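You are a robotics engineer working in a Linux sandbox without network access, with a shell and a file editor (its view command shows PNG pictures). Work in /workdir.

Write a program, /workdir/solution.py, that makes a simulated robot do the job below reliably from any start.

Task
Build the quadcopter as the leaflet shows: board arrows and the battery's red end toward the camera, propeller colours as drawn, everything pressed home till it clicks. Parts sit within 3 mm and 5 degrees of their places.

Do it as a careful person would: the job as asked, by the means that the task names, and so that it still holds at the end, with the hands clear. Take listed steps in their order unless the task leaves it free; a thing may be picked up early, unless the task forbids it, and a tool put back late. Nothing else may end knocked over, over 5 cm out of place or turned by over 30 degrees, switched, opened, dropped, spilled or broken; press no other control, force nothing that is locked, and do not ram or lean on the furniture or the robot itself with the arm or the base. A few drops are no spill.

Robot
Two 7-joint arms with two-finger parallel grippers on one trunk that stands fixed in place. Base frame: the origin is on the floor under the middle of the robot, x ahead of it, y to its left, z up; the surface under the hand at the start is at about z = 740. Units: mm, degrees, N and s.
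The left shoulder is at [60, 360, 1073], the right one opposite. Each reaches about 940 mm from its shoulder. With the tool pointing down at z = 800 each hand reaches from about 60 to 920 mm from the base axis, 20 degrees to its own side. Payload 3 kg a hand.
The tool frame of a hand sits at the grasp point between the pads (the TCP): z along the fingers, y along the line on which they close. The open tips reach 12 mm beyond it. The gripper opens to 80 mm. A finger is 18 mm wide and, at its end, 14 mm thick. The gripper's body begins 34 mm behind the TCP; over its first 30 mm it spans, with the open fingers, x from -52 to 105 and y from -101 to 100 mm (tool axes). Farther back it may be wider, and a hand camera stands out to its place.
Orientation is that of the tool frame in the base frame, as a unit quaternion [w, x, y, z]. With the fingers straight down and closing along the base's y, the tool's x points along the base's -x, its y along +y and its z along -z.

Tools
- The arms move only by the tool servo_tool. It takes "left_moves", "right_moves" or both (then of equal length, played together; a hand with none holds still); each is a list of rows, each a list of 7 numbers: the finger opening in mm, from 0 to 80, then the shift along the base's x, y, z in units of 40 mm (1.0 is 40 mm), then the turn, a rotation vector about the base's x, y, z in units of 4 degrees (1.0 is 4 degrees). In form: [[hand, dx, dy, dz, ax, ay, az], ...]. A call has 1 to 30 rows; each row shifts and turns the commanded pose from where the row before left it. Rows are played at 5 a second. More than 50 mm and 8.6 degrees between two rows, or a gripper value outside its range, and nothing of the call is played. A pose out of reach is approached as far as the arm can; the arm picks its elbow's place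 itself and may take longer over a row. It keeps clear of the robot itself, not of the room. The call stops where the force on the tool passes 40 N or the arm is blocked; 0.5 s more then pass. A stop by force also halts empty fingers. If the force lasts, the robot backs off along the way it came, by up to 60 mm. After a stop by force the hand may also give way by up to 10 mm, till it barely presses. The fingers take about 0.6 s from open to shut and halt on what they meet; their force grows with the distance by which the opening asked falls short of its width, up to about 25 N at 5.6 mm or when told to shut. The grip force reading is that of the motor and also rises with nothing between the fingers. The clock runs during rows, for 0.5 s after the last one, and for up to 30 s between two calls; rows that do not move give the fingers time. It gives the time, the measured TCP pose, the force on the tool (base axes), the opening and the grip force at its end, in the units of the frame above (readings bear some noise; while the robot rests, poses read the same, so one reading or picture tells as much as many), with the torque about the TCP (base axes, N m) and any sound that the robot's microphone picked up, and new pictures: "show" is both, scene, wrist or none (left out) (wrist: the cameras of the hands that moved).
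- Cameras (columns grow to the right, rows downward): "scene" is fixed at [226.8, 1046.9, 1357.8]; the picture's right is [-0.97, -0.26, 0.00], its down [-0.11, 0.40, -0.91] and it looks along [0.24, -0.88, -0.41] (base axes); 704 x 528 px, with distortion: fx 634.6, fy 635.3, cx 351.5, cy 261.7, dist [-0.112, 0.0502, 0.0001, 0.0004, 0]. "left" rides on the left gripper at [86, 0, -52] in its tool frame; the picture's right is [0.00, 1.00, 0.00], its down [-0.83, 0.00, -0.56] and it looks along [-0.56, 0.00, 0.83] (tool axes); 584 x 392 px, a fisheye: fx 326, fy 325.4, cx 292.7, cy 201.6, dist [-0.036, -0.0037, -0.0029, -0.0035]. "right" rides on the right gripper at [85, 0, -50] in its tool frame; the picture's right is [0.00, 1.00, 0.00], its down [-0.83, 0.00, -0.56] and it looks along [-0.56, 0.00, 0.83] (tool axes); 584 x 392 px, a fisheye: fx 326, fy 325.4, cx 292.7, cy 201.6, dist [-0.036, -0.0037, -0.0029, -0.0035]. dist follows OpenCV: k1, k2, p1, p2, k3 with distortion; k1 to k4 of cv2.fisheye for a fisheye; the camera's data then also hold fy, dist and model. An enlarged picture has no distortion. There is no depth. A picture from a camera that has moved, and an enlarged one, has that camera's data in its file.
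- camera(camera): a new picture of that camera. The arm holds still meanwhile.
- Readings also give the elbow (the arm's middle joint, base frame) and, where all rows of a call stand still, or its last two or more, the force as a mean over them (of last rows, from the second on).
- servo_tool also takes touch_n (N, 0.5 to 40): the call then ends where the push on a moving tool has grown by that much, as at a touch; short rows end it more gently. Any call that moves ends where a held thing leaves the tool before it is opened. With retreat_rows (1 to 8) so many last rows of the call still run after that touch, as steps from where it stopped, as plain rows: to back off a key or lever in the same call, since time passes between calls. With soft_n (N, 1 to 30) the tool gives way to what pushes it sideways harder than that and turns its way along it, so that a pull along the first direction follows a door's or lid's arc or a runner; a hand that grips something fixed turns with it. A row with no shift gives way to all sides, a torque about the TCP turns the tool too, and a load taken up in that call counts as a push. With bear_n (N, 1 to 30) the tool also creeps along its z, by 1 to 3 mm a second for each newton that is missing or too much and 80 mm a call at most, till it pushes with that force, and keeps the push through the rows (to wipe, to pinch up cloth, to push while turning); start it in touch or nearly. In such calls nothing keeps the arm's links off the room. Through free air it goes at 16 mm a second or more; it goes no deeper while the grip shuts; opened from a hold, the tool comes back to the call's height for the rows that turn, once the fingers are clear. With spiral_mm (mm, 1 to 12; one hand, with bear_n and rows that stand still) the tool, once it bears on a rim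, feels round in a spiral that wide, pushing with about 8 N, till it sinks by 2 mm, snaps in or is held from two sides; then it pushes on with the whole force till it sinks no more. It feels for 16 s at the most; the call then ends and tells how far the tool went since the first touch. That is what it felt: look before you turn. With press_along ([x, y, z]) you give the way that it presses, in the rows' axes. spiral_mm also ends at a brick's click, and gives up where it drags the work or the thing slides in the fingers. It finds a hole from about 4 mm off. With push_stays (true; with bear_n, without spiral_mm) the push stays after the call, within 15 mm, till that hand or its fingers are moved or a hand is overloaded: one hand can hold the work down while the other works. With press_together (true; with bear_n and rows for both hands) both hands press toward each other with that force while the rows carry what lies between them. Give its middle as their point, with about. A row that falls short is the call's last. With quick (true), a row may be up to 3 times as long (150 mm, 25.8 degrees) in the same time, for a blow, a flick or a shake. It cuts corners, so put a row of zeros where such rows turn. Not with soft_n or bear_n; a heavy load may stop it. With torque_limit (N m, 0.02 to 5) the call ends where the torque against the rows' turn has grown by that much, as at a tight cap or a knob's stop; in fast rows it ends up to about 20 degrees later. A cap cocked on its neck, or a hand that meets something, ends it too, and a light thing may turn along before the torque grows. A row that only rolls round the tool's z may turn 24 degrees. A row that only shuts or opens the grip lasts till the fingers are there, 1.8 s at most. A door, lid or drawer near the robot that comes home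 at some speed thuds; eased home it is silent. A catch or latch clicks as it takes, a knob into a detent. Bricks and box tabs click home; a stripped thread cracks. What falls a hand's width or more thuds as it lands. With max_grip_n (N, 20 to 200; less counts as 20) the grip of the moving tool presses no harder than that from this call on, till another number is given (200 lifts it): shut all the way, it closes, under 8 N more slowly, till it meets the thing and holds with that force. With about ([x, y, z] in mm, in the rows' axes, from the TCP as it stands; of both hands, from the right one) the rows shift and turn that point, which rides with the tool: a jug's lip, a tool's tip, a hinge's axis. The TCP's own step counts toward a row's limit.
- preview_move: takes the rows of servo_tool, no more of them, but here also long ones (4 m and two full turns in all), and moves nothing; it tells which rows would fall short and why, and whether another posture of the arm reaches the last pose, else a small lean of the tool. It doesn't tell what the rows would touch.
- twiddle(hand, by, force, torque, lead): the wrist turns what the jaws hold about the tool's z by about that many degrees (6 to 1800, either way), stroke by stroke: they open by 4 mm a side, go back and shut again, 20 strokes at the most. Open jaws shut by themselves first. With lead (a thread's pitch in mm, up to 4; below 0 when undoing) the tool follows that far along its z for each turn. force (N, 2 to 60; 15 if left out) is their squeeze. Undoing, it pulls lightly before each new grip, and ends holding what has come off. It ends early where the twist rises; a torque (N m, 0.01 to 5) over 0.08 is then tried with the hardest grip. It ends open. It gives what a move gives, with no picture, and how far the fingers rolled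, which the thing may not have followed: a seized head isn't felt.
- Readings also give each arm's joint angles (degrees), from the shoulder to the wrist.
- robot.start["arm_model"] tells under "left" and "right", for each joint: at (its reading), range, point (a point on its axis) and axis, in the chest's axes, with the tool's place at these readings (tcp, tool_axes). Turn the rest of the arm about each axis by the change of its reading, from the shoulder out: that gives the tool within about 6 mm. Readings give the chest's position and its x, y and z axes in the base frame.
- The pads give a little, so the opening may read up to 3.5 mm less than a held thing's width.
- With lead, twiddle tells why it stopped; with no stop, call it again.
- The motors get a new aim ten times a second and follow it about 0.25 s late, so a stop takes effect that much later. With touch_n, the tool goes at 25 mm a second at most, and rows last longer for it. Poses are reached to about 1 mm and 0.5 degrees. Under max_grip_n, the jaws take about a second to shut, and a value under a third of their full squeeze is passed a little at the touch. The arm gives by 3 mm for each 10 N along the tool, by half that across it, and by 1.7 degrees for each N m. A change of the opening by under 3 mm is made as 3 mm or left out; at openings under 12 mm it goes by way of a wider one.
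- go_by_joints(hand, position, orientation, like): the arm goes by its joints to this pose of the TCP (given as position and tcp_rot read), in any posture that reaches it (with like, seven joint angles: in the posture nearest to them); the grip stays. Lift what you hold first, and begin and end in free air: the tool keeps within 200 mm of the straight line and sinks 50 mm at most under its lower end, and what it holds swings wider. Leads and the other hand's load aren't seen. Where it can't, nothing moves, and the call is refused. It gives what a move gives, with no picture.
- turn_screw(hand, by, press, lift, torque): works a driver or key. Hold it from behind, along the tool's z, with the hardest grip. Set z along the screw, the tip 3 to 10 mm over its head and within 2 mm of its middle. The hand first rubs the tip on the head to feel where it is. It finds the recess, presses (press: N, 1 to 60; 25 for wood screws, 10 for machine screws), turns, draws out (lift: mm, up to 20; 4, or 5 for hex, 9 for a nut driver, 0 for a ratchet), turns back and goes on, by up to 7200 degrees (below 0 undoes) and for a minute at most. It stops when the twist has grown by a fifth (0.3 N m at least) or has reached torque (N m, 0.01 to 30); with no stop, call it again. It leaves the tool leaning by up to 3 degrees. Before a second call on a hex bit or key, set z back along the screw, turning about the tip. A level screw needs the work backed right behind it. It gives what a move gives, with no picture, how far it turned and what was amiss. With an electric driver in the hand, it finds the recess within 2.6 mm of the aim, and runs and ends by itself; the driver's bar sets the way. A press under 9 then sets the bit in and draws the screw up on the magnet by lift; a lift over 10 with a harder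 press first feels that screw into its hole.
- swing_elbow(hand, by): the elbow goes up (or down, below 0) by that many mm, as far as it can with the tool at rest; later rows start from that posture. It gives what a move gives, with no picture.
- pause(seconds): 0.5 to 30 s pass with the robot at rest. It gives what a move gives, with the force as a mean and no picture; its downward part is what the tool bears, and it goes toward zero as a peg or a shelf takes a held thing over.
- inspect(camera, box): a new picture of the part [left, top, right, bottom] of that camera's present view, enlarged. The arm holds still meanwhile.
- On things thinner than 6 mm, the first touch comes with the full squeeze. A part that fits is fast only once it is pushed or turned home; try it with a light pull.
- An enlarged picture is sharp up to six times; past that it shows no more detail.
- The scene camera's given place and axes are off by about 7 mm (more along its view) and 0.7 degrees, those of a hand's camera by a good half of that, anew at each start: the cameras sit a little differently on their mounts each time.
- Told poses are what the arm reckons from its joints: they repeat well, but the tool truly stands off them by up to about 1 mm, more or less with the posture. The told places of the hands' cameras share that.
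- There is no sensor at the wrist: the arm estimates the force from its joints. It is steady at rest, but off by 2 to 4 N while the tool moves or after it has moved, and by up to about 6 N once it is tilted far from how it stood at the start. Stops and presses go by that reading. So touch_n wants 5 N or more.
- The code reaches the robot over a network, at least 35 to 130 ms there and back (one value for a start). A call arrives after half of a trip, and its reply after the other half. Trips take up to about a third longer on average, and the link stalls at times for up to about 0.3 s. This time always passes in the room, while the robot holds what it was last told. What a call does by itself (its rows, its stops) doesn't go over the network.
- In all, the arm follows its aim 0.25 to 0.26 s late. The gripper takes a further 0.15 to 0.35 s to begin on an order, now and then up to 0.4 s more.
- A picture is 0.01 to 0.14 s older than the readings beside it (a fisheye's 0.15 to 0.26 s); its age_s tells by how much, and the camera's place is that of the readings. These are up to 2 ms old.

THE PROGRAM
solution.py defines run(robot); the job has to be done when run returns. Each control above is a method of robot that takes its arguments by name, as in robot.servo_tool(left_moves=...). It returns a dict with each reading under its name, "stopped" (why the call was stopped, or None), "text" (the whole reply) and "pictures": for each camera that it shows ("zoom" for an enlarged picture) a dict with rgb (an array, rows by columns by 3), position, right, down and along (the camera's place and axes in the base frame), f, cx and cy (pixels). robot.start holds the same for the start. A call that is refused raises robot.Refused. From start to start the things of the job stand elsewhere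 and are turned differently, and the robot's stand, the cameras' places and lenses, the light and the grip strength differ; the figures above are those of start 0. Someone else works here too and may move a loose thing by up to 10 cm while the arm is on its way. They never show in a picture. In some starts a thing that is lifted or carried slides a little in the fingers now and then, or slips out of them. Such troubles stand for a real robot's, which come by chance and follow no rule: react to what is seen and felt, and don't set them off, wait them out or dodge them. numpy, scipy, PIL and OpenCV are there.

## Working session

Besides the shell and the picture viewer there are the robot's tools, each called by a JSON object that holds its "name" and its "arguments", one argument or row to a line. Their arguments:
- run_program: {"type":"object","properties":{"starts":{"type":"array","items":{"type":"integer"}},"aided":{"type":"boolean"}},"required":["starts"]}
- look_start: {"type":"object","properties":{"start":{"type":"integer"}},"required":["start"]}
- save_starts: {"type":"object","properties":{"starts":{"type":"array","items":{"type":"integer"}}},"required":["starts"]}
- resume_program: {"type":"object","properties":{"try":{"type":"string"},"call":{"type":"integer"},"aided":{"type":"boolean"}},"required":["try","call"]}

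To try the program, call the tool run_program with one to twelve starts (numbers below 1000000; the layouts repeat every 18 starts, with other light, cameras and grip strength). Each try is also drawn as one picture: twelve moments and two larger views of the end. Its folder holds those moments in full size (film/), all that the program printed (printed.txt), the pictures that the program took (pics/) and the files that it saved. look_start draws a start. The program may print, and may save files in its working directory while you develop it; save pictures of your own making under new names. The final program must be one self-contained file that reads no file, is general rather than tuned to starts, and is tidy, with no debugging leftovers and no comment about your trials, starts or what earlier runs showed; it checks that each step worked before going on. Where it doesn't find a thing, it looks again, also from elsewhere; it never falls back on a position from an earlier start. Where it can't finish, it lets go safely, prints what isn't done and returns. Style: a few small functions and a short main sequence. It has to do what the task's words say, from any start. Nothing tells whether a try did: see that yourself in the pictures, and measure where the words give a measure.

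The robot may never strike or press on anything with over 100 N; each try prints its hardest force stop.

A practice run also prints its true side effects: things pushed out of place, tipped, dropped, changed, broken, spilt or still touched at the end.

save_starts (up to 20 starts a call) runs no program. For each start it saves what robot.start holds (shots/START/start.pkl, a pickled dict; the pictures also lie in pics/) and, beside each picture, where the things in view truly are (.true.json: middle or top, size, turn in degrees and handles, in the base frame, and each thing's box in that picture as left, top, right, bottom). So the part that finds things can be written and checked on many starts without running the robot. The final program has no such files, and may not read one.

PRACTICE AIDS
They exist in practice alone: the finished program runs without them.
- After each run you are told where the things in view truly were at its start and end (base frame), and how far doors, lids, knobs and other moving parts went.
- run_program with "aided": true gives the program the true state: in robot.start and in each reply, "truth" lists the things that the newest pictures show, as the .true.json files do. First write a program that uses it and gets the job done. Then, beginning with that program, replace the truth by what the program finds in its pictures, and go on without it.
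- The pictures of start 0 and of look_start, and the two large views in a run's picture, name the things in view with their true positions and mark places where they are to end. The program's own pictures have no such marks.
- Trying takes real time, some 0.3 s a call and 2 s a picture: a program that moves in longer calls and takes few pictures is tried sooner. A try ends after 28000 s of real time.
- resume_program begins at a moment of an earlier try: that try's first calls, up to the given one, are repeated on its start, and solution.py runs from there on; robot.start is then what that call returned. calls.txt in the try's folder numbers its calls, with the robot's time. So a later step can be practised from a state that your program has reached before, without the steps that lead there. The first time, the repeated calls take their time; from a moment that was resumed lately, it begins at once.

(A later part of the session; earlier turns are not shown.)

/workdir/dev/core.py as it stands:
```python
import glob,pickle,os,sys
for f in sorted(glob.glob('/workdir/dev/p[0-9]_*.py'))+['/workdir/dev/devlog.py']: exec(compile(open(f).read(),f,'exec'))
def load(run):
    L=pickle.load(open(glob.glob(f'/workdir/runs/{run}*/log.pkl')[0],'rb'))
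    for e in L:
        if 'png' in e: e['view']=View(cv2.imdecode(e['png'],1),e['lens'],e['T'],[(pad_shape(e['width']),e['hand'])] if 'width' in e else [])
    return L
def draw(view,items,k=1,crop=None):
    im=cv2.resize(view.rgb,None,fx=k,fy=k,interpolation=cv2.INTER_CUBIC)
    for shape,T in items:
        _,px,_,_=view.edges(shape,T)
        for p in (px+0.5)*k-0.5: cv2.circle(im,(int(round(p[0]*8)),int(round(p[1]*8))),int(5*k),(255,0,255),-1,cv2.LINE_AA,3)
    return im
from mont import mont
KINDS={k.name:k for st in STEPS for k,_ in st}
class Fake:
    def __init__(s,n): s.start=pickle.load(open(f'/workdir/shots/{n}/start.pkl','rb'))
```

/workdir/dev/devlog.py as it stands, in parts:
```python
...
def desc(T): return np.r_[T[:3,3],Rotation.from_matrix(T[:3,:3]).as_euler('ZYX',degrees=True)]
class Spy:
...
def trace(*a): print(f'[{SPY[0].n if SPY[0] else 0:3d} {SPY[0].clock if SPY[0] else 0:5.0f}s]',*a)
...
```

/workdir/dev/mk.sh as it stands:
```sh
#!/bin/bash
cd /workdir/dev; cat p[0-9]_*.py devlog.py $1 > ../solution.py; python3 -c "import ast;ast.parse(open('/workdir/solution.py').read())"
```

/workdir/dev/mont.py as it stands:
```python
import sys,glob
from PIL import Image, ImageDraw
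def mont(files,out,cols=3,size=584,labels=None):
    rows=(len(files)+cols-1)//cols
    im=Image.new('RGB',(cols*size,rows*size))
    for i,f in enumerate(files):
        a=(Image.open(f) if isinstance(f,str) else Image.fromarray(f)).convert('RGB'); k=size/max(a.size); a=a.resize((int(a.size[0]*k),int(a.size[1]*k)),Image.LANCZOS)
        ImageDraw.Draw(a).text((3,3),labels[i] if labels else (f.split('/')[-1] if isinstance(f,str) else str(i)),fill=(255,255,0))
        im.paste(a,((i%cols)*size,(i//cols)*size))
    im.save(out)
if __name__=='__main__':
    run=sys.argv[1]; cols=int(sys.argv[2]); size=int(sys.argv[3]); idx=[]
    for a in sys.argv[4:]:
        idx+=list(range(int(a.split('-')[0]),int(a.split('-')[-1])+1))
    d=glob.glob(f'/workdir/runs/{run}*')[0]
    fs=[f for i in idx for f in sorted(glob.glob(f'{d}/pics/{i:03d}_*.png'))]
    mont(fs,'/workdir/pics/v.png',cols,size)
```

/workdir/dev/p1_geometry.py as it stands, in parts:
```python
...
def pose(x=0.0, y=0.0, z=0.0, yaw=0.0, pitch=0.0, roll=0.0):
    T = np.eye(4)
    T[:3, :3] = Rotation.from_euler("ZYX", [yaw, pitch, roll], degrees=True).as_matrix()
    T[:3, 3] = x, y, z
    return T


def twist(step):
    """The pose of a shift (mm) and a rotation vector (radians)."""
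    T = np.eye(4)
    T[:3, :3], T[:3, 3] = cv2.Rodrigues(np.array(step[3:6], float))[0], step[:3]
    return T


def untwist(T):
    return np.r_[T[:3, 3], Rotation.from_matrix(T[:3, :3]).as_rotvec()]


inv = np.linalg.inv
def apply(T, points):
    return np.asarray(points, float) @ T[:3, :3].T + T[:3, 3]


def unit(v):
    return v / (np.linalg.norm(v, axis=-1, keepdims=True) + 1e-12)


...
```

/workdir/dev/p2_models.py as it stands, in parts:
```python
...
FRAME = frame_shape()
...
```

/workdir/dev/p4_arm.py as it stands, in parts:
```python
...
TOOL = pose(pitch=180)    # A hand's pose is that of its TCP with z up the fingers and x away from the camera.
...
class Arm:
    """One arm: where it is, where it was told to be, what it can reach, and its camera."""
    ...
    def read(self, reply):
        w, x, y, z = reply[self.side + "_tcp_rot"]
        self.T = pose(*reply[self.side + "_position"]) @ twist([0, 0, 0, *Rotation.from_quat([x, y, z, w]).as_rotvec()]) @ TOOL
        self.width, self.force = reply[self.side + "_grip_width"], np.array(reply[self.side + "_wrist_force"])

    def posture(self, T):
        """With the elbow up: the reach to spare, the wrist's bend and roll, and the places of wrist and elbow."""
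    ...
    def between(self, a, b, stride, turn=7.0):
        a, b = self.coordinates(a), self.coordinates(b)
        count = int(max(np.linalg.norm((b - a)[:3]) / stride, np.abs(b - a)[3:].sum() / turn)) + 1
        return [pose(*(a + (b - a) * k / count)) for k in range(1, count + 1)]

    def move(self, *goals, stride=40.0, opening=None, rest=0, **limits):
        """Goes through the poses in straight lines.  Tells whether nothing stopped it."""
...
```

```bash
cd /workdir; cut -c1-260 runs/009*/printed.txt | sed -n '18,400p'
```

```text
[ 35    73s]     l {'touch_n': 7} d [-0.07  0.01  0.5 ] miss [-0.06 -0.01  1.5 ] F [ 0.1 -1.1  4.2] w 37.0 []
[ 36    76s]     l {'bear_n': 18} d [ 0.03 -0.09  0.3 ] miss [ 0.06 -0.09  1.29] F [-4.6  1.3 17.9] w 37.0 []
[ 37    77s]     l {} d [-0.07 -0.09  0.4 ] miss [-0.1  -0.02  0.1 ] F [ 0.9 -1.6  1.8] w 46.2 []
[ 38    79s]     l {} d [-0.37 -0.29 35.6 ] miss [-0.37 -0.28 -6.7 ] F [ 1.2 -1.2  0. ] w 46.2 []
[ 39    79s]    frame 0.84 [-0.18  0.57  0.13 -0.07  0.03 -0.01]
[ 40    79s]    seat green board 0.9 [-0.13 -0.45 -0.02 -0.09  0.31  0.05]
[ 40    79s] put False
[ 40    79s] == purple board 15 left [416.  -89.  753.5 -68.    0.    0. ] [578.03 122.55 779.58 -13.55  -0.05   0.03]
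[ 42    82s]    piece purple board 0.96 [-0.81  0.28  0.09  0.35  0.03 -0.01]
[ 48    90s] take True 37.0
[ 50    93s]    load purple board 0.8 [ 0.84 -0.11 -0.16 -0.13  0.11  0.01]
[ 51    93s]    frame 0.86 [ 0.23  0.04 -0.11  0.   -0.03  0.02]
[ 54    96s]    load purple board 0.8 [ 0.05 -0.01  0.04  0.03 -0.01 -0.  ]
[ 55    96s]    frame 0.85 [-0.08 -0.03  0.12  0.02  0.01  0.02]
[ 57   100s]     l {'touch_n': 7} d [-0.03 -0.67  1.57] miss [ 0.14 -0.67  2.56] F [ 0.1 -1.5  1.3] w 37.0 ["stopped in row 9 (left hand): the force on the tool changed by as much as was asked; the commanded pose now lies on the row's line, as far along as the
[ 58   102s]     l {'bear_n': 14} d [ 0.27 -0.77  1.27] miss [ 0.31 -0.03 -0.3 ] F [-4.4  0.8 12.6] w 37.0 []
[ 59   104s]     l {'bear_n': 20} d [ 0.27 -0.67  0.37] miss [-0.03  0.1  -0.9 ] F [-8.3  2.1 21.4] w 37.0 ['heard: snap']
[ 60   106s]     l {} d [ 0.67 -0.77  0.37] miss [ 0.41 -0.   -0.  ] F [-0.6 -1.5  1.1] w 46.2 []
[ 61   107s]     l {} d [-0.13 -0.27 33.67] miss [-0.52  0.31 -8.7 ] F [ 0.1 -0.6 -1.4] w 46.2 []
[ 62   107s]    frame 0.85 [-1.11  0.9  -0.21 -0.04 -0.02 -0.04]
[ 63   107s]    seat purple board 0.93 [-0.32 -0.22  0.47 -0.02  0.01  0.06]
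[ 63   107s] put True
[ 63   107s] == camera 12 right [ 800.75 -106.19  760.41   58.    -12.      0.  ] [534.67 132.07 776.31 166.44 -12.    -0.03]
[ 66   117s]    piece camera 0.96 [-0.13  1.   -0.23 -0.34  0.02  0.01]
[ 71   123s] take True 18.1
[ 72   126s]     r {} d  miss [-124.96  157.2    22.12] F [2.4 0.2 0.3] w 0.0 ['stopped in row 10 (right hand): the held thing left the tool; the commanded pose is now the measured one']
[ 73   126s]    load camera 0.75 [ 11.86   1.07   3.79  -0.15 -11.99   0.36]
[ 74   126s]    frame 0.85 [ 0.45 -1.16 -0.11 -0.06  0.04  0.06]
[ 75   130s]     r {} d  miss [-1.24 -0.15  3.17] F [ 1.6 -4.3  6.5] w 0.0 []
[ 76   131s]     r {} d  miss [-1.22 -0.25  3.17] F [ 1.2 -4.7  8.2] w 0.0 []
[ 77   132s]     r {} d  miss [-1.2  -0.34  3.07] F [ 2.6 -5.3  9.6] w 0.0 []
[ 78   132s]    load camera 0.35 [ 0.46 -0.05  0.96 -0.01 -0.01  0.  ]
[ 79   132s]    frame 0.4 [ 17.18 -26.25   0.27   0.06   0.01   0.23]
[ 80   135s]     r {} d  miss [-0.89 -1.22  6.86] F [ 0.2 -7.3 18.6] w 0.0 []
[ 81   136s]     r {} d  miss [-1.01 -1.14  6.36] F [-1.7 -9.1 31.4] w 0.0 []
[ 82   137s]     r {} d  miss [-1.77 -2.26  7.06] F [ 1.6 -2.1  3.2] w 0.0 ['stopped in row 2 (right hand): the force on the tool passed its limit at 44 N (the readings are from after the stop); the commanded pose is now the measured one']
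[ 83   138s]     r {'touch_n': 7} d [ 1.94  2.14 14.07] miss [-1.39 -2.63 15.05] F [ 0.5 -1.5  1.6] w 0.0 ["stopped in row 4 (right hand): the force on the tool changed by as much as was asked; the commanded pose now lies on the row's line, as far along as the
[ 84   140s]     r {'bear_n': 14} d [ 2.14  2.04 13.77] miss [-0.22  0.06 -0.3 ] F [-2.7 -4.2 14.1] w 0.0 []
[ 85   142s]     r {'bear_n': 20} d [ 2.34  2.24 13.67] miss [-0.15 -0.24 -0.1 ] F [-4.5 -6.4 20. ] w 0.0 []
[ 86   144s]     r {'bear_n': 26} d [ 2.34  2.34 13.47] miss [ 0.02 -0.09 -0.2 ] F [-4.6 -8.4 25.8] w 0.0 []
[ 87   147s]     r {'bear_n': 30} d [ 2.54  2.54 13.27] miss [-0.15 -0.24 -0.21] F [ -6.6 -10.7  31.8] w 0.0 []
[ 88   150s]     r {} d [ 2.94  2.74 13.97] miss [-0.35 -0.3   0.69] F [-0.6 -0.8  0.2] w 27.0 []
[ 89   151s]     r {} d [ 1.84  1.44 39.47] miss [  0.46   1.58 -15.77] F [ 0.6  0.1 -1.3] w 27.0 []
[ 90   151s]    frame 0.29 [ 22.13 -26.38   0.29  -9.1   -0.     0.11]
[ 91   151s]    seat camera 0.18 [ 0.04 -0.01  0.22  0.42 -0.03  0.  ]
[ 91   151s] put False
[ 91   151s] == battery 12 left [523.61 302.88 761.41 -11.    12.     0.  ] [646.76 106.23 777.24 -13.63  11.95  -0.04]
[ 94   162s]    piece battery 0.99 [-0.14  0.4  -0.13 -0.23 -0.07 -0.03]
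[100   170s] take True 25.5
[102   172s]    load battery 0.95 [ 0.37 -0.06  0.26 -0.04  0.09  0.16]
[103   172s]    frame 0.24 [-24.74  -3.98   0.07  -2.6    0.18  -0.04]
[105   175s]    load battery 0.95 [-0.02  0.   -0.01  0.01  0.02 -0.03]
[106   175s]    frame 0.24 [-30.41   0.24   0.05   5.87  -0.06   0.02]
[108   179s]     l {'touch_n': 7} d [ 0.47 -0.39  0.49] miss [ 0.22 -0.27  1.57] F [-1.1 -1.5  4. ] w 25.5 []
[109   182s]     l {'bear_n': 14} d [ 0.87 -0.59  0.49] miss [ 0.65 -0.38  1.66] F [-2.7  0.1 12.9] w 25.5 []
[110   184s]     l {'bear_n': 20} d [ 1.57 -0.59 -0.01] miss [ 0.77  0.16 -0.35] F [-4.7 -0.5 18.6] w 25.5 []
[111   186s]     l {'bear_n': 26} d [ 2.77 -0.69 -1.01] miss [ 1.37  0.19 -0.73] F [-5.8  2.  25.1] w 25.5 []
[112   188s]     l {'bear_n': 30} d [ 3.47 -0.89 -1.31] miss [ 0.77 -0.03 -0.14] F [-5.6  1.  28.4] w 25.5 []
[113   191s]     l {} d [ 3.77 -0.49 -0.31] miss [-0.01  0.44  1.03] F [ 1.  -0.6  1.7] w 33.7 []
[114   192s]     l {} d [-0.03 -0.29 26.69] miss [ -0.66  -0.04 -14.43] F [ 1.2 -2.6 -0.5] w 33.7 []
[115   192s]    frame 0.25 [-15.43  -3.51   0.15  -0.12  -0.09   0.05]
[116   192s]    seat battery 0.5 [ 0.05 -0.96  1.1   3.44  0.55  2.39]
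[116   192s] put False
[116   192s] == canopy 18 right [ 598.  -303.   759.8  -21.     0.     0. ] [578.6  122.74 775.58 166.38   0.05   0.04]
[118   202s]     r {} d  miss [-21.97 -14.75  33.8 ] F [0.6 0.6 0.3] w 62.2 ['the right forearm leant on something, up to 36 N', 'stopped in row 13 (right hand): the arm was blocked; the commanded pose is now the measured one']
[119   202s]    piece canopy 0.95 [-0.26 -0.05  0.62  0.24 -0.05  0.13]
[120   204s]     r {} d  miss [-17.63 -12.79  52.42] F [-1.   0.  -0.1] w 62.2 ['the right forearm leant on something, up to 30 N', 'stopped in row 2 (right hand): the arm was blocked; the commanded pose is now the measured one']
[124   210s] take True 50.3
[126   216s]    load canopy 0.94 [ 0.72 -0.05 -0.68  0.02  0.18 -0.09]
[127   216s]    frame 0.26 [-6.9  -2.98 -0.27  0.17 -0.21 -0.04]
[129   219s]    load canopy 0.96 [ 0.01  0.02 -0.02  0.07  0.03  0.03]
[130   219s]    frame 0.3 [ 4.96 -3.97  0.5  -3.    0.03 -0.01]
[134   226s]     r {'touch_n': 7} d [-0.28  0.41 11.95] miss [ 0.36 -0.34 12.95] F [ 0.1 -0.9  0.7] w 50.3 ["stopped in row 8 (right hand): the force on the tool changed by as much as was asked; the commanded pose now lies on the row's line, as far along as th
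[135   228s]     r {'bear_n': 14} d [-0.08  0.71 11.55] miss [-0.12 -0.34 -0.4 ] F [-4.2 -3.9 13.4] w 50.3 []
[136   230s]     r {'bear_n': 20} d [ 0.42  1.01 11.25] miss [-0.42 -0.4  -0.31] F [-6.3 -6.9 19.5] w 50.3 []
[137   233s]     r {'bear_n': 26} d [ 0.52  0.81 11.05] miss [-0.14  0.18 -0.2 ] F [-6.8 -9.7 26.5] w 50.3 []
[138   235s]     r {'bear_n': 30} d [ 0.72  1.01 10.85] miss [-0.15 -0.23 -0.21] F [-6.4 -8.  27.8] w 50.3 []
[139   237s]     r {} d [ 0.72  1.81 11.15] miss [ 0.18 -0.79  0.27] F [ 0.  -0.4 -0.4] w 59.6 []
[140   239s]     r {} d [-0.28 -0.19 37.25] miss [  0.74   1.93 -15.54] F [ 0.6 -0.3 -1.7] w 59.6 []
[141   239s]    frame 0.33 [-7.59 -5.24  0.69 -0.07 -0.08 -0.08]
[142   239s]    seat canopy 0.25 [ 0.07 -0.35  0.16 -1.97  0.06  0.19]
[142   239s] put False
[142   239s] == motor 0 right [398.  117.  759.8  99.    0.    0. ] [515.56  53.64 775.59  86.38   0.04  -0.04]
[144   246s]    piece motor 0.94 [ 0.77  1.23 -0.59 -0.45 -0.01  0.  ]
[148   252s] take True 26.3
[149   254s]     r {} d  miss [ 0.51  0.21 -0.68] F [ 0.2 -0.7 -0.5] w 0.0 ['stopped in row 6 (right hand): the held thing left the tool; the commanded pose is now the measured one']
[150   254s]    load motor 0.37 [-0.94  8.82 -4.93 -0.72 -7.25 14.67]
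[151   254s]    frame 0.23 [ 6.41 39.41  0.16 -9.16  0.1  -0.05]
[155   259s]    load motor 0.43 [ 2.71  9.86  1.1  -0.44 -5.67 10.27]
[156   259s]    frame 0.28 [-22.18 -15.27   0.13   5.83   0.13   0.11]
[160   266s]     r {'touch_n': 7} d [-0.07 -0.38 -1.18] miss [-0.38  0.05 -0.18] F [ 0.7 -0.9  0.7] w 0.0 []
[161   268s]     r {'bear_n': 14} d [  0.43  -0.78 -22.68] miss [ -0.73  -0.47 -21.68] F [-2.7 -4.4 13. ] w 0.0 []
[162   271s]     r {'bear_n': 20} d [  0.43  -0.78 -22.68] miss [ 0. -0.  0.] F [-4.5 -6.6 19.9] w 0.0 []
[163   273s]     r {'bear_n': 26} d [  0.43  -0.78 -22.68] miss [-0. -0.  0.] F [-5.7 -8.3 24.6] w 0.0 []
[164   275s]     r {'bear_n': 30} d [  0.43  -0.78 -22.68] miss [ 0. -0.  0.] F [ -7.6 -10.6  31.6] w 0.0 []
[165   277s]     r {} d [  0.53  -0.68 -22.68] miss [ 0.11 -0.09 -0.  ] F [ 0.5 -0.2  0.3] w 35.9 []
[166   279s]     r {} d [ 0.23 -0.08  6.72] miss [  0.69   0.28 -12.6 ] F [ 0.6 -0.7 -1.1] w 35.9 []
[167   279s]    frame 0.31 [ -9.11 -18.2    0.3   -9.41   0.03  -0.04]
[168   279s]    seat motor 0.26 [ 0.07  0.45  2.09 -0.2  -0.38  1.01]
[168   279s] put False
[168   279s] == motor 0 right [391.  278.  759.8 112.    0.    0. ] [554.18 213.03 775.49  86.38   0.04  -0.04]
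[170   285s]    piece motor 0.93 [ 0.66 -0.31 -0.66  0.03 -0.01 -0.04]
[174   291s] take True 26.3
[176   293s]    load motor 0.86 [ 0.8  -1.02 -1.05 -0.24 -0.32 -0.23]
[177   293s]    frame 0.28 [-8.76 -1.96  0.85  9.05  0.05 -0.07]
[179   296s]    load motor 0.86 [-0.08  0.12  0.14 -0.22 -0.07 -0.  ]
[180   296s]    frame 0.43 [ 0.7  22.74  0.43 -3.92  0.04 -0.05]
[182   301s]     r {'touch_n': 7} d [-0.27  1.    1.82] miss [0.95 0.3  2.84] F [ 0.6 -0.9  5.3] w 26.3 []
[183   303s]     r {'bear_n': 14} d [ 0.23  2.3  -0.08] miss [ 2.3  -0.12  0.95] F [-1.5 -0.4 13.8] w 26.3 []
[184   306s]     r {'bear_n': 20} d [ 0.33  2.5  -0.28] miss [ 0.21 -0.09 -0.2 ] F [-3.8 -3.2 19.4] w 26.3 []
[185   308s]     r {'bear_n': 26} d [ 0.53  3.2  -2.58] miss [ 0.72 -0.15 -2.3 ] F [-3.3 -2.4 24.7] w 26.3 []
[186   310s]     r {'bear_n': 30} d [ 0.73  3.5  -4.58] miss [ 0.31 -0.16 -2.  ] F [-5.2 -2.3 30.4] w 26.3 []
[187   312s]     r {} d [ 0.73  3.4  -4.68] miss [-0.1 -0.  -0.1] F [ 0.6 -0.3  0.4] w 36.3 []
[188   314s]     r {} d [-0.57 -0.1  19.82] miss [ -3.61   1.38 -17.59] F [-0.1 -0.7 -0.7] w 36.3 []
[189   314s]    frame 0.34 [-0.72  5.38  0.13  5.41  0.07 -0.02]
[190   314s]    seat motor 0.45 [ 0.76  0.48  0.94 -0.09 -1.28  0.5 ]
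[190   314s] put False
[190   314s] == motor 0 right [447.  283.  759.8 106.    0.    0. ] [661.34  18.32 775.71  86.38   0.04  -0.04]
[192   318s]    piece motor 0.94 [-0.14 -0.1  -0.8  -4.64  0.   -0.01]
[198   326s] take True 26.3
[200   329s]    load motor 0.89 [-0.75 -1.16 -0.87  0.28  0.19 -0.37]
[201   329s]    frame 0.29 [ 24.35 -18.02  -0.5    6.25   0.05   0.01]
[205   335s]    load motor 0.89 [ 0.04  0.02  0.08  0.31  0.02 -0.13]
[206   335s]    frame 0.3 [ 23.13 -27.04  -0.22   8.77  -0.08   0.23]
[209   341s]     r {'touch_n': 7} d [ 0.2  -0.41 -0.33] miss [-0.4  -0.22  0.67] F [ 0.5 -0.2 -0.9] w 26.3 []
[210   343s]     r {'bear_n': 14} d [  0.9    0.59 -17.53] miss [  0.83  -0.93 -16.51] F [-1.2 -3.1 13.2] w 26.3 []
[211   345s]     r {'bear_n': 20} d [  1.4    1.09 -17.73] miss [ 0.54 -0.46 -0.2 ] F [-1.7 -4.7 20.3] w 26.3 []
[212   347s]     r {'bear_n': 26} d [  2.1    1.89 -19.63] miss [ 0.86 -0.63 -1.9 ] F [-2.4 -3.7 24.9] w 26.3 []
[213   350s]     r {'bear_n': 30} d [  2.6    2.49 -22.03] miss [ 0.64 -0.44 -2.4 ] F [-2.1 -3.5 30.4] w 26.3 []
[214   352s]     r {} d [  3.     2.79 -21.93] miss [ 0.33 -0.38  0.1 ] F [ 1.5 -0.7 -0.2] w 36.3 []
[215   353s]     r {} d [-0.5  -0.31  3.47] miss [ -2.98   3.03 -16.48] F [-0.3 -0.8 -0.6] w 36.3 []
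[216   353s]    frame 0.31 [18.27  6.04  0.18  2.64  0.02 -0.  ]
[217   353s]    seat motor 0.4 [-0.02  0.2   0.98  0.24 -0.98 -1.33]
[217   353s] put False
[217   353s] == motor 35 left [ 524.53 -330.03  762.23  -64.    -21.     -0.  ] [699.66 178.75 778.04 -73.63 -21.05   0.02]
[220   366s]    piece motor 0.92 [ 2.3  -0.24 -0.13  4.68 -0.    0.01]
[226   374s] take True 26.3
[228   378s]    load motor 0.86 [ 1.44 -0.71  0.03 -0.2  -0.21 -0.12]
[229   378s]    frame 0.34 [27.73  5.33  0.65  6.47  0.15  0.07]
[233   384s]    load motor 0.84 [ 0.16  0.02 -0.02 -0.19 -0.06  0.03]
[234   384s]    frame 0.32 [29.65 16.9   0.52  6.74 -0.1   0.17]
[236   390s]     l {'touch_n': 7} d [ 0.07  0.21 -1.14] miss [-0.22  0.12 -0.06] F [ 0.2 -1.8  1.2] w 26.3 []
[237   392s]     l {'bear_n': 14} d [  0.47   0.31 -12.44] miss [ -4.22   0.5  -10.63] F [-4.  -0.1 13.3] w 26.3 []
[238   394s]     l {'bear_n': 20} d [  0.47   0.41 -12.64] miss [-0.16  0.03 -0.15] F [-6.2  0.5 19.6] w 26.3 []
[239   396s]     l {'bear_n': 26} d [  0.47   0.41 -12.84] miss [-0.07  0.   -0.19] F [-7.6  0.9 25.5] w 26.3 []
[240   398s]     l {'bear_n': 30} d [  0.47   0.41 -12.94] miss [-0.04  0.   -0.09] F [-8.8  1.3 29.5] w 26.3 []
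[241   400s]     l {} d [  0.77   0.41 -13.24] miss [-0.03  0.29 -0.31] F [ 0.7 -2.7 -0.4] w 36.3 []
[242   402s]     l {} d [-0.63 -0.19 14.96] miss [ -4.87  -1.05 -13.25] F [ 1.3 -2.9 -1.1] w 36.3 []
[243   402s]    frame 0.33 [ 10.84 -52.94  -0.34   0.19   0.03  -0.04]
[244   402s]    seat motor 0.31 [-0.05  0.23 -0.36  0.16  0.23 -0.33]
[244   402s] put False
[244   402s] == aerial 130 left [ 769.71  159.77  756.21 -101.     40.      0.  ] [692.2   99.68 821.35 -53.62 -45.36   0.  ]
[246   409s]    piece aerial 0.33 [ 0.18 -0.61  1.12 -0.    0.05 -0.67]
[246   409s] take False 29.2
[246   409s] == blue propeller 14 left [ 580.  -103.   777.4  -95.     0.     0. ] [554.17 213.04 789.09 -22.62  -0.05  -0.03]
[248   413s]    piece blue propeller 0.89 [ 0.04  0.28  0.23 -0.1  -0.03 -0.04]
[252   419s] take True 14.1
[254   422s]    load blue propeller 0.76 [-0.46 -0.71  0.32  0.14 -0.09 -0.62]
[255   422s]    frame 0.3 [-69.08  15.99   0.85  -9.34   0.13   0.06]
[259   429s]    load blue propeller 0.78 [ 0.04 -0.03 -0.04  0.07 -0.03 -0.23]
[260   429s]    frame 0.3 [-109.71   74.23    0.02    3.11   -0.     -0.09]
[264   437s]     l {'touch_n': 7} d [ 0.07 -0.39  7.62] miss [ 0.17 -0.23  8.63] F [ 1.  -1.6  1. ] w 14.1 ["stopped in row 3 (left hand): the force on the tool changed by as much as was asked; the commanded pose now lies on the row's line, as far along as the
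[265   439s]     l {'bear_n': 14} d [ 1.67 -0.59  4.22] miss [ 1.58  0.38 -3.39] F [-1.  -0.8 13.8] w 13.7 []
[266   442s]     l {'bear_n': 20} d [ 3.47 -0.69  3.72] miss [ 1.7   0.6  -0.51] F [ 1.4 -2.  19.6] w 13.7 []
[267   444s]     l {'bear_n': 26} d [ 3.67 -0.79  3.52] miss [ 0.22 -0.02 -0.2 ] F [ 0.2 -0.9 27. ] w 13.7 []
[268   446s]     l {'bear_n': 30} d [ 3.67 -0.79  3.52] miss [0. 0. 0.] F [-0.7 -0.5 29.9] w 13.7 []
[269   448s]     l {} d [ 3.97 -0.69  2.52] miss [ 0.23  0.2  -1.  ] F [-0.2 -1.1  0.1] w 22.6 []
[270   450s]     l {} d [-0.43  0.01 31.82] miss [ -4.17  -1.   -13.67] F [-0.2 -1.2  0.3] w 22.6 []
[271   450s]    frame 0.3 [ -1.97 -12.25   0.19   9.5    0.18  -0.01]
[272   450s]    seat blue propeller 0.34 [ 0.23 -0.03  1.61  2.   -1.73 -0.27]
[272   450s] put False
[272   450s] == orange propeller 14 left [ 525.  -104.   777.4  -94.     0.     0. ] [515.55  53.65 789.19 -22.62  -0.05  -0.03]
[274   458s]    piece orange propeller 0.84 [ 1.01 -0.17  0.48 -0.14 -0.08  0.01]
[279   464s] take True 14.1
[281   468s]    load orange propeller 0.77 [-1.74 -0.37  0.22 -0.01 -0.06  0.22]
[282   468s]    frame 0.34 [-54.72  -4.96  -0.37   2.65  -0.08  -0.01]
[284   472s]    load orange propeller 0.78 [ 0.02  0.01 -0.01  0.04 -0.02  0.1 ]
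[285   472s]    frame 0.34 [-109.1   -74.77   -0.52   -6.17   -0.18    0.38]
[287   479s]     l {'touch_n': 7} d [ 0.83 -0.02 -1.4 ] miss [ 0.78  0.3  -0.4 ] F [ 0.1 -0.4  0.5] w 14.1 []
[288   481s]     l {'bear_n': 14} d [  0.53  -0.62 -29.7 ] miss [  0.72  -0.22 -28.71] F [-0.8  0.3 11.5] w 13.7 []
[289   483s]     l {'bear_n': 20} d [  1.93  -2.02 -30.5 ] miss [ 1.83 -0.75 -0.81] F [-1.4 -1.6 19. ] w 13.7 []
[290   485s]     l {'bear_n': 26} d [  2.73  -1.62 -35.6 ] miss [ 0.53  0.71 -5.1 ] F [-2.4  0.8 24.5] w 13.7 []
[291   488s]     l {'bear_n': 30} d [  2.83  -1.72 -35.7 ] miss [ 0.13 -0.06 -0.1 ] F [-4.4  0.4 29.3] w 13.7 []
[292   490s]     l {} d [  2.63  -1.42 -35.5 ] miss [-0.3  0.2  0.2] F [-1.4 -0.9  1.8] w 22.9 []
[293   491s]     l {} d [-0.07  0.58 -6.6 ] miss [ -3.79   0.67 -12.86] F [-0.3 -2.6 -0.8] w 22.9 []
[294   491s]    frame 0.3 [-78.89 -57.18   0.29  -5.68   0.09   0.07]
[295   491s]    seat orange propeller 0.28 [-0.25 -0.37 -1.5   0.51 -0.1  -0.42]
[295   491s] put False
[295   491s] == blue propeller 26 left [683.93 362.38 779.01 -96.    12.    -0.  ] [660.71  18.39 790.92 175.39  12.04   0.04]
[297   499s]    piece blue propeller 0.42 [ 0.92  0.24  0.12 -0.17 -0.02 -0.01]
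[297   499s] take False 25.9
[297   499s] == orange propeller 31 left [ 631.28  375.56  779.01 -117.    -12.      0.  ] [699.37 177.96 790.82 -22.61 -12.05  -0.03]
[299   502s]    piece orange propeller 0.53 [ 0.96 -0.4   0.2   0.25 -0.03  0.03]
[299   502s] take False 25.9
```

View /workdir/runs/009_start7/film.png

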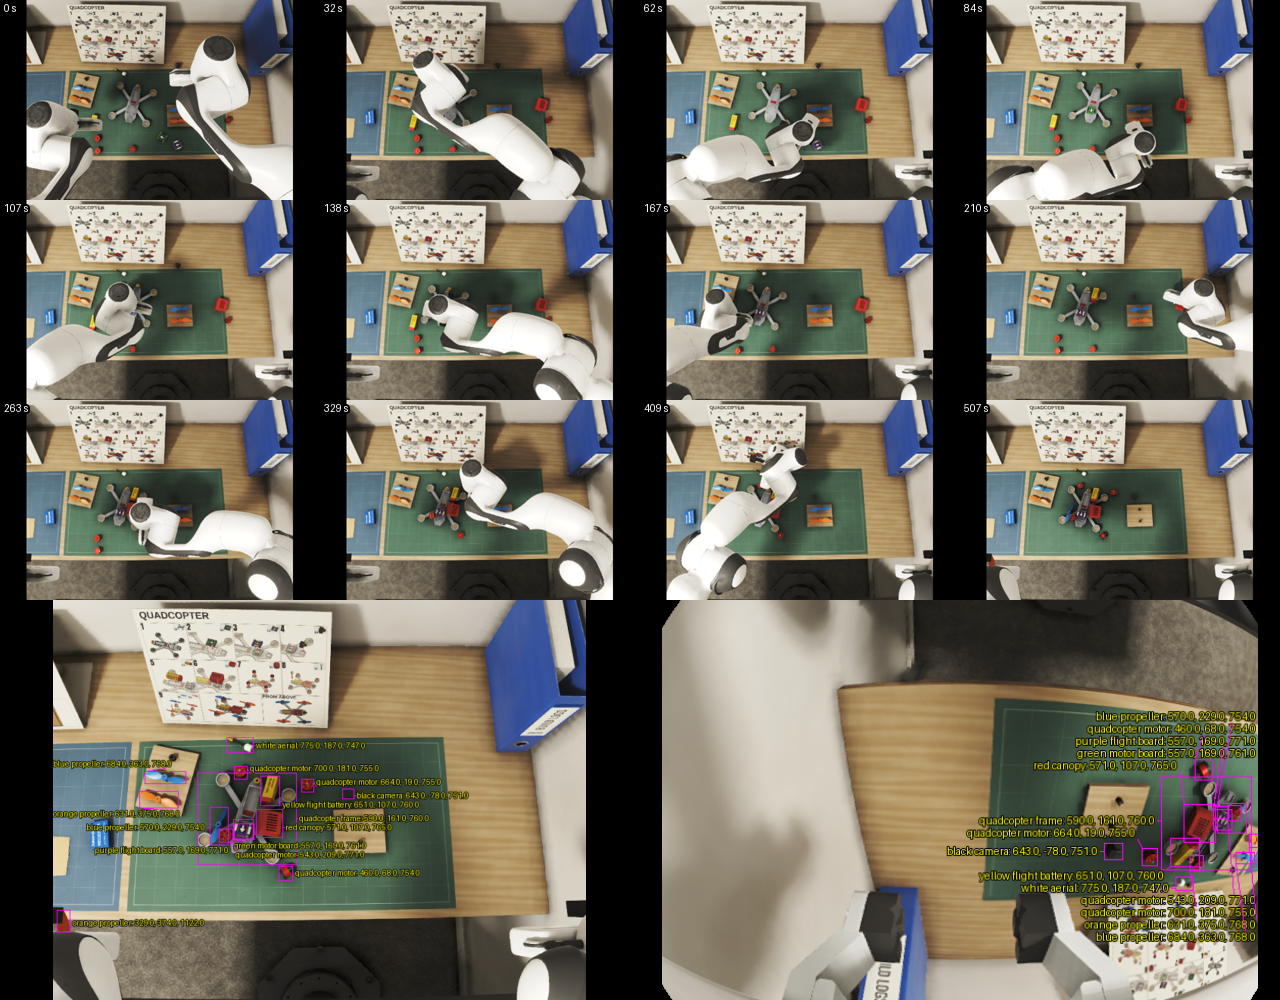

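```bash
cd /workdir/dev; cat > show.py <<'E'
from core import *
L=load(sys.argv[1]); ns=[int(a) for a in sys.argv[4:]]; ims=[]; lab=[]
for e in L:
    if e.get('n') in ns and 'view' in e:
        t=e['tag'].split(' ',1); shape=KINDS[t[1]].shape if len(t)>1 and t[1] in KINDS else FRAME
        ims.append(draw(e['view'],[(shape,e['fit'])] if e.get('fit') is not None else [])); lab.append(f"{e['n']} {e['tag']} {e['support']:.2f}")
mont(ims,'/workdir/pics/v.png',int(sys.argv[2]),int(sys.argv[3]),lab)
E
python3 show.py 009 3 400 246 297 299 254 73 150
```

```text
(no output)
```

View /workdir/pics/v.png

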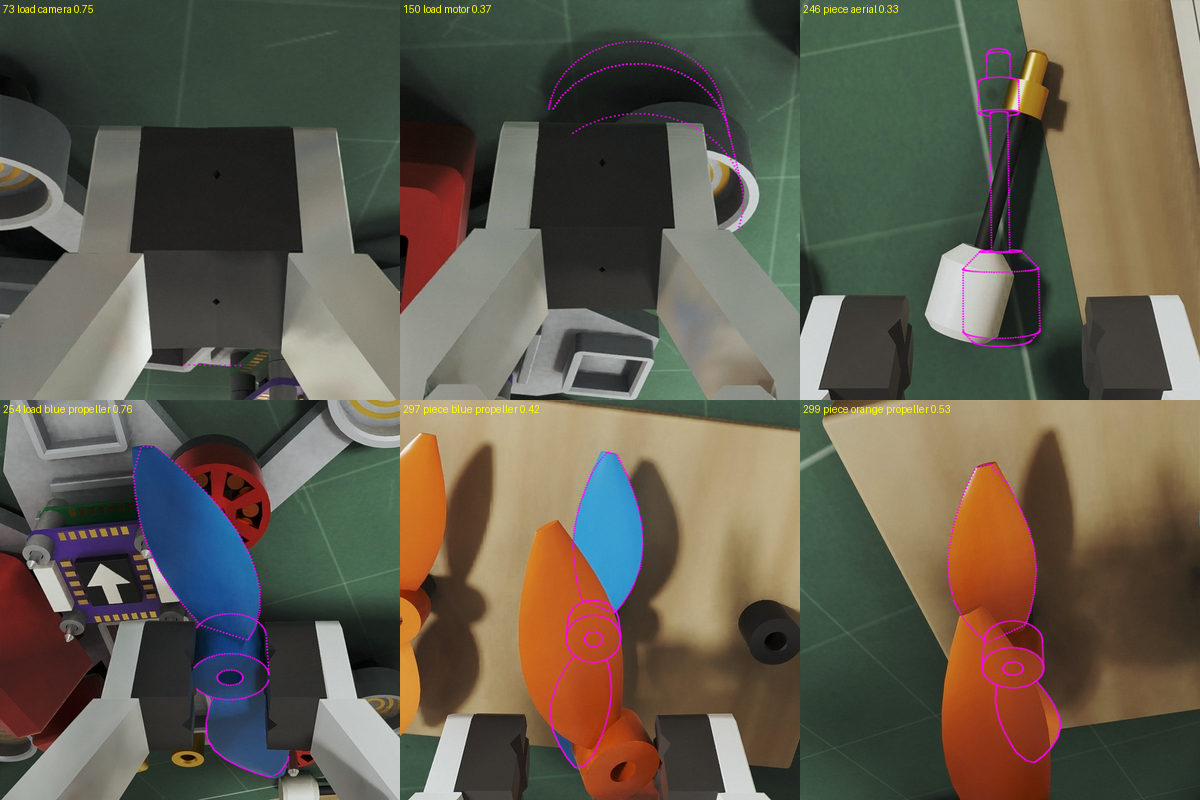

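```bash
cd /workdir/dev; cat > e7.py <<'E'


def run(robot):
    robot=Spy(robot); L,R=arms=[Arm(robot,'left'),Arm(robot,'right')]
    def show(tag,a):
        r=robot.pause(seconds=0.5); s=a.side
        trace(tag,np.round(desc(a.T)),'J',np.round(r[s+'_joint angles']),'elbow',np.round(r[s+'_elbow']),'model',np.round(a.posture(a.T)[4]),np.round(a.posture(a.T)[:3]))
    def go(tag,a,T,n=1):
        P=a.between(a.aim,T,40); 
        for k in range(1,n+1): a.move(P[len(P)*k//n-1]); show(tag,a)
    for a in arms: a.move(pose(*a.T[:2,3],1120),pose(330,a.sign*370,1130)); show('park',a)
    go('far',R,pose(800,-106,880,58,-12))
    go('seat',R,pose(535,132,880,166,-12),2)
    go('park',R,pose(330,-370,1130),4)
    go('can',R,pose(500,-303,950,-21),2)
    r=robot.swing_elbow(hand='right',by=300); R.read(r); show('swing',R); print(r['text'][-200:])
    go('seat',R,pose(535,132,880,166,-12),2)
    go('park2',R,pose(400,-330,1000),3)
    r=robot.swing_elbow(hand='right',by=300); R.read(r); show('swing',R)
    go('a',R,pose(450,-100,880,-80,40),2)
    go('b',R,pose(600,0,900,100,-45),2)
    go('park2',R,pose(400,-330,1000),2)
    go('c',R,pose(330,-100,880,90,0),1)
    go('park2',R,pose(400,-330,1000),1)
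E
./mk.sh e7.py
```

```text
(no output)
```

{"name": "run_program", "arguments": {
  "starts": [7]
}}

```text
start 7: the program ran to its end; ended at 91 s after 52 calls; force stops 0; side effects: none; picture: runs/010_start7/film.png
truly, at the start (base frame, mm): quadcopter frame middle [611.0, 116.0, 760.0], turned 167.0 degrees; green motor board middle [452.0, -18.0, 745.0], turned 57.0 degrees; purple flight board middle [416.0, -89.0, 745.0], turned 112.0 degrees; black camera middle [804.0, -101.0, 751.0], turned 58.0 degrees; yellow flight battery middle [523.0, 303.0, 750.0], turned 169.0 degrees; red canopy middle [598.0, -303.0, 755.0], turned -21.0 degrees; white aerial middle [775.0, 187.0, 747.0], turned -11.0 degrees; quadcopter motor middle [398.0, 117.0, 754.0], turned 39.0 degrees; quadcopter motor middle [391.0, 278.0, 754.0], turned 152.0 degrees; quadcopter motor middle [525.0, -331.0, 754.0], turned -64.0 degrees; quadcopter motor middle [447.0, 283.0, 754.0], turned -134.0 degrees; orange propeller middle [525.0, -104.0, 768.0], turned -85.0 degrees; orange propeller middle [631.0, 375.0, 768.0], turned -108.0 degrees; blue propeller middle [580.0, -103.0, 768.0], turned -86.0 degrees; blue propeller middle [684.0, 363.0, 768.0], turned -105.0 degrees; short peg board middle [553.0, -103.0, 755.0], turned -89.0 degrees
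truly, at the end (base frame, mm): quadcopter frame middle [611.0, 116.0, 760.0], turned 167.0 degrees; green motor board middle [452.0, -18.0, 745.0], turned 57.0 degrees; purple flight board middle [416.0, -89.0, 745.0], turned 112.0 degrees; black camera middle [804.0, -101.0, 751.0], turned 58.0 degrees; yellow flight battery middle [523.0, 303.0, 750.0], turned 169.0 degrees; red canopy middle [598.0, -303.0, 755.0], turned -21.0 degrees; white aerial middle [775.0, 187.0, 747.0], turned -11.0 degrees; quadcopter motor middle [398.0, 117.0, 754.0], turned 39.0 degrees; quadcopter motor middle [391.0, 278.0, 754.0], turned 152.0 degrees; quadcopter motor middle [525.0, -331.0, 754.0], turned -64.0 degrees; quadcopter motor middle [447.0, 283.0, 754.0], turned -134.0 degrees; orange propeller middle [525.0, -104.0, 768.0], turned -85.0 degrees; orange propeller middle [631.0, 375.0, 768.0], turned -108.0 degrees; blue propeller middle [580.0, -103.0, 768.0], turned -86.0 degrees; blue propeller middle [684.0, 363.0, 768.0], turned -105.0 degrees; short peg board middle [553.0, -103.0, 755.0], turned -89.0 degrees
6    62s] swing [ 400. -331. 1000.    0.    0.    0.] J [-17. -34.  23. 160.  16.  53.  -7.] elbow [ -40. -297. 1377.] model [ -36. -368. 1385.] [432.  51.   5.]
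[ 38    65s] a [ 425. -215.  941.  -40.   20.   -0.] J [-19. -10.  35. 148.  27.  56.  36.] elbow [  87. -319. 1396.] model [  95. -350. 1398.] [361.  54.  42.]
[ 40    69s] a [ 450. -100.  880.  -80.   40.   -0.] J [-14.  10.  40. 144.  66.  36.  48.] elbow [ 185. -336. 1374.] model [ 171. -307. 1375.] [339.  41.  46.]
[ 42    74s] b [525. -50. 889.  10.  -2.   0.] J [  4.  19.  29. 127. -17.  36.  36.] elbow [ 226. -307. 1349.] model [ 200. -266. 1353.] [257.  34.  25.]
[ 43    79s]     r {} d  miss [-4.21 15.65  2.37] F [ 0.8 -0.3  0.9] w 79.9 ['the right forearm leant on something, up to 34 N', 'stopped in row 18 (right hand): the arm was blocked; the commanded pose is now the measured one']
[ 44    80s] b [585.  -7. 899.  85. -37.  -0.] J [-33.  50.  62. 123. -27.  16. -48.] elbow [ 323. -444. 1247.] model [ 233. -257. 1330.] [ 215.   32. -110.]
[ 46    84s] park2 [ 492. -168.  948.   43.  -19.    0.] J [-93.  14. 112. 153. -19.  16.  -8.] elbow [ 134. -412. 1387.] model [ 104. -340. 1396.] [387.  16. -35.]
[ 47    85s]     r {} d  miss [ 75.4 134.2 -43. ] F [ 0.5 -1.3 -1.5] w 79.9 ['the right forearm leant on something, up to 26 N', 'stopped in row 3 (right hand): the arm was blocked (forearm on something outside); the commanded pose is now the measured one']
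[ 48    86s] park2 [ 475. -196.  957.   35.  -16.   -0.] J [-107.   19.  123.  155.  -28.   23.    5.] elbow [ 108. -438. 1387.] model [  77. -353. 1399.] [405.  21. -22.]
[ 49    87s]     r {} d  miss [ -91.1 -137.5   71.8] F [-0.3 -1.2 -0.2] w 79.9 ['the right forearm leant on something, up to 28 N', 'stopped in row 2 (right hand): the arm was blocked; the commanded pose is now the measured one']
[ 50    88s] c [ 468. -191.  952.   38.  -15.   -0.] J [-106.   19.  123.  156.  -28.   23.    3.] elbow [ 110. -438. 1386.] model [  77. -353. 1399.] [408.  21. -24.]
[ 51    90s]     r {} d  miss [ 64.3 137.7 -48.5] F [ 0.5 -0.4 -0.2] w 79.9 ['the right forearm leant on something, up to 43 N', 'hardest press of base, trunk or arm so far: 43 N', 'stopped in row 2 (right hand): the arm was blocked (forearm on something outside); the commanded pose is now the measured one']
[ 52    91s] park2 [ 464. -192.  952.   38.  -14.   -1.] J [-110.   18.  128.  156.  -25.   24.    1.] elbow [ 104. -428. 1389.] model [  75. -354. 1399.] [409.  22. -23.]
```

```bash
cd /workdir; head -22 runs/010*/printed.txt | sed 's/\. / /g; s/  */ /g' | cut -c1-220
```

```text
[ 2 4s] park [ 331 370 1130 0 -0 0.] J [ 1 -54 -2 155 -2 80 -0.] elbow [-149 367 1323.] model [-149 352 1324.] [398 80 -2.]
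[ 4 8s] park [ 329 -370 1129 -0 -0 0.] J [ 7 -55 -7 155 -6 80 4.] elbow [-150 -396 1321.] model [-151 -352 1322.] [400 80 -2.]
[ 6 14s] far [ 799 -106 879 58 -12 0.] J [ 17 50 0 73 10 48 -46.] elbow [ 342 -271 1211.] model [ 342 -270 1211.] [ 57 48 -47.]
[ 8 18s] seat [668 12 879 112 -12 -0.] J [ 17 42 15 89 2 49 -85.] elbow [ 311 -260 1256.] model [ 294 -229 1259.] [100 50 -92.]
[ 10 21s] seat [535 132 879 166 -12 -0.] J [ 24 43 25 88 -7 59 -118.] elbow [ 292 -219 1255.] model [ 252 -176 1263.] [ 99 59 -129.]
[ 12 24s] park [488 16 936 128 -9 -0.] J [ 17 15 23 123 5 44 -92.] elbow [ 198 -285 1359.] model [ 179 -262 1361.] [234 44 -98.]
[ 14 27s] park [ 432 -119 1005 83 -6 -0.] J [ 12 -15 19 146 14 46 -61.] elbow [ 46 -335 1398.] model [ 60 -360 1400.] [353 45 -56.]
[ 16 30s] park [ 384 -235 1062 45 -3 0.] J [ 4 -39 16 156 14 60 -35.] elbow [ -78 -346 1368.] model [ -60 -405 1373.] [405 59 -25.]
[ 18 33s] park [ 330 -370 1130 -0 0 0.] J [-14 -55 9 155 8 81 -11.] elbow [-144 -294 1320.] model [-150 -351 1323.] [399 80 -2.]
[ 20 36s] can [ 403 -341 1053 -9 0 0.] J [-17 -38 19 155 13 62 1.] elbow [ -59 -296 1370.] model [ -58 -367 1377.] [401 61 12.]
[ 22 38s] can [ 500 -302 950 -21 0 -0.] J [-23 -8 31 146 6 40 23.] elbow [ 101 -331 1396.] model [ 105 -354 1397.] [353 41 28.]
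[ 24 40s] swing [ 500 -303 950 -21 0 0.] J [-23 -8 31 146 6 40 24.] elbow [ 101 -331 1396.] model [ 104 -354 1397.] [354 40 28.]
ight_elbow: [101.0, -331.2, 1396.0]
right hand out of reach, approached as far as the arm can: row 1
chest position: [0.1, -0.0, 1073.1]
chest axes: [[1.0, 0.0, 0.0], [0.0, 1.0, 0.0], [0.0, 0.0, 1.0]]
[ 26 44s] seat [517 -93 916 69 -6 -0.] J [-11 11 40 134 -6 32 -36.] elbow [ 191 -331 1371.] model [ 172 -296 1373.] [292 33 -45.]
[ 28 49s] seat [535 132 880 166 -12 -0.] J [ 7 52 48 87 -30 63 -106.] elbow [ 334 -265 1224.] model [ 252 -177 1264.] [ 99 59 -129.]
[ 30 53s] park2 [494 -10 917 115 -8 -0.] J [-16 22 53 127 -15 39 -68.] elbow [ 236 -341 1348.] model [ 182 -267 1362.] [253 39 -88.]
[ 32 56s] park2 [ 446 -170 958 57 -4 -0.] J [-24 -17 52 150 25 40 -50.] elbow [ 45 -282 1390.] model [ 76 -352 1399.] [380 36 -34.]
[ 34 60s] park2 [ 400 -331 999 -0 0 0.] J [-36 -41 42 159 31 58 -19.] elbow [ -39 -222 1352.] model [ -36 -368 1385.] [433 51 5.]
[ 36 62s] swing [ 400 -331 1000 0 0 0.] J [-17 -34 23 160 16 53 -7.] elbow [ -40 -297 1377.] model [ -36 -368 1385.] [432 51 5.]
```

```bash
cd /workdir/dev; cat > kin.py <<'E'
from core import *
class Kin:
    def __init__(s,start,side):
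        m=start['arm_model'][side]; s.at=np.array(m['at']); s.p=np.array(m['point'])+start['chest position']; s.ax=unit(np.array(m['axis'])); s.rng=np.array(m['range'])
        s.T0=np.eye(4); s.T0[:3,:3]=np.array(m['tool_axes']).T; s.T0[:3,3]=np.array(m['tcp'])+start['chest position']; s.T0=s.T0@TOOL
    def fk(s,q):
        M=np.eye(4); P=[];A=[]
        for p,a,d in zip(s.p,s.ax,np.radians(q-s.at)):
            P.append(apply(M,p)); A.append(M[:3,:3]@a); R=twist([0,0,0,*(a*d)]); R[:3,3]=p-R[:3,:3]@p; M=M@R
        T=M@s.T0; P=np.array(P); A=np.array(A)
        return T,P,np.r_[np.cross(A,T[:3,3]-P).T/1000,A.T]
    def step(s,q,G,W=np.ones(7),pull=0,q0=None):
        for i in range(3):
            T,P,J=s.fk(q); e=np.r_[(G-T)[:3,3]/1000,untwist(G@inv(T))[3:]]
            Jp=W[:,None]*J.T@inv(J*W@J.T+1e-5*np.eye(6)); dq=np.degrees(Jp@e)
            if pull and i==0: dq+=pull*(np.eye(7)-Jp@J)@(q0-q)
            q=np.clip(q+dq,*s.rng.T)
        return q
if __name__=='__main__':
    r=Fake(7); R=Arm(r,'right'); K=Kin(r.start,'right')
    seq=[(pose(330,-370,1130),[7,-55,-7,155,-6,80,4]),(pose(800,-106,880,58,-12),[17,50,0,73,10,48,-46]),(pose(535,132,880,166,-12),[24,43,25,88,-7,59,-118]),(pose(330,-370,1130),[-14,-55,9,155,8,81,-11]),(pose(500,-303,950,-21),[-23,-8,31,146,6,40,23]),(pose(535,132,880,166,-12),[7,52,48,87,-30,63,-106]),(pose(400,-330,1000),[-36,-41,42,159,31,58,-19]),(pose(400,-330,1000),[-17,-34,23,160,16,53,-7]),(pose(450,-100,880,-80,40),[-14,10,40,144,66,36,48]),(pose(585,-7,899,85,-37),[-33,50,62,123,-27,16,-48])]
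    for (a,qa),(b,qb) in zip(seq,seq[1:]):
        q=np.array(qa,float)
        for T in R.between(a,b,8,2): q=K.step(q,T)
        print(np.round(q),qb,np.round(K.fk(q)[1][3]),np.round(K.fk(np.array(qb))[1][3]))
E
python3 kin.py
```

```text
[ 17.  50.   1.  73.   9.  48. -46.] [17, 50, 0, 73, 10, 48, -46] [ 343. -272. 1211.] [ 342. -274. 1213.]
[  24.   43.   25.   88.   -8.   59. -118.] [24, 43, 25, 88, -7, 59, -118] [ 292. -220. 1255.] [ 293. -218. 1253.]
[-15. -56.  10. 155.   8.  81. -11.] [-14, -55, 9, 155, 8, 81, -11] [-144. -289. 1318.] [-143. -296. 1321.]
[-23.  -8.  31. 146.   6.  40.  24.] [-23, -8, 31, 146, 6, 40, 23] [ 101. -332. 1396.] [ 101. -331. 1396.]
[   7.   52.   48.   87.  -30.   63. -106.] [7, 52, 48, 87, -30, 63, -106] [ 334. -265. 1223.] [ 333. -265. 1224.]
[-34. -40.  40. 159.  30.  57. -18.] [-36, -41, 42, 159, 31, 58, -19] [ -40. -229. 1355.] [ -38. -221. 1352.]
[-36. -41.  42. 159.  31.  58. -19.] [-17, -34, 23, 160, 16, 53, -7] [ -40. -221. 1351.] [ -39. -296. 1377.]
[-16.  10.  42. 144.  65.  35.  48.] [-14, 10, 40, 144, 66, 36, 48] [ 186. -339. 1374.] [ 187. -337. 1373.]
[-34.  52.  63. 122. -31.  18. -44.] [-33, 50, 62, 123, -27, 16, -48] [ 326. -450. 1240.] [ 324. -444. 1247.]
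```

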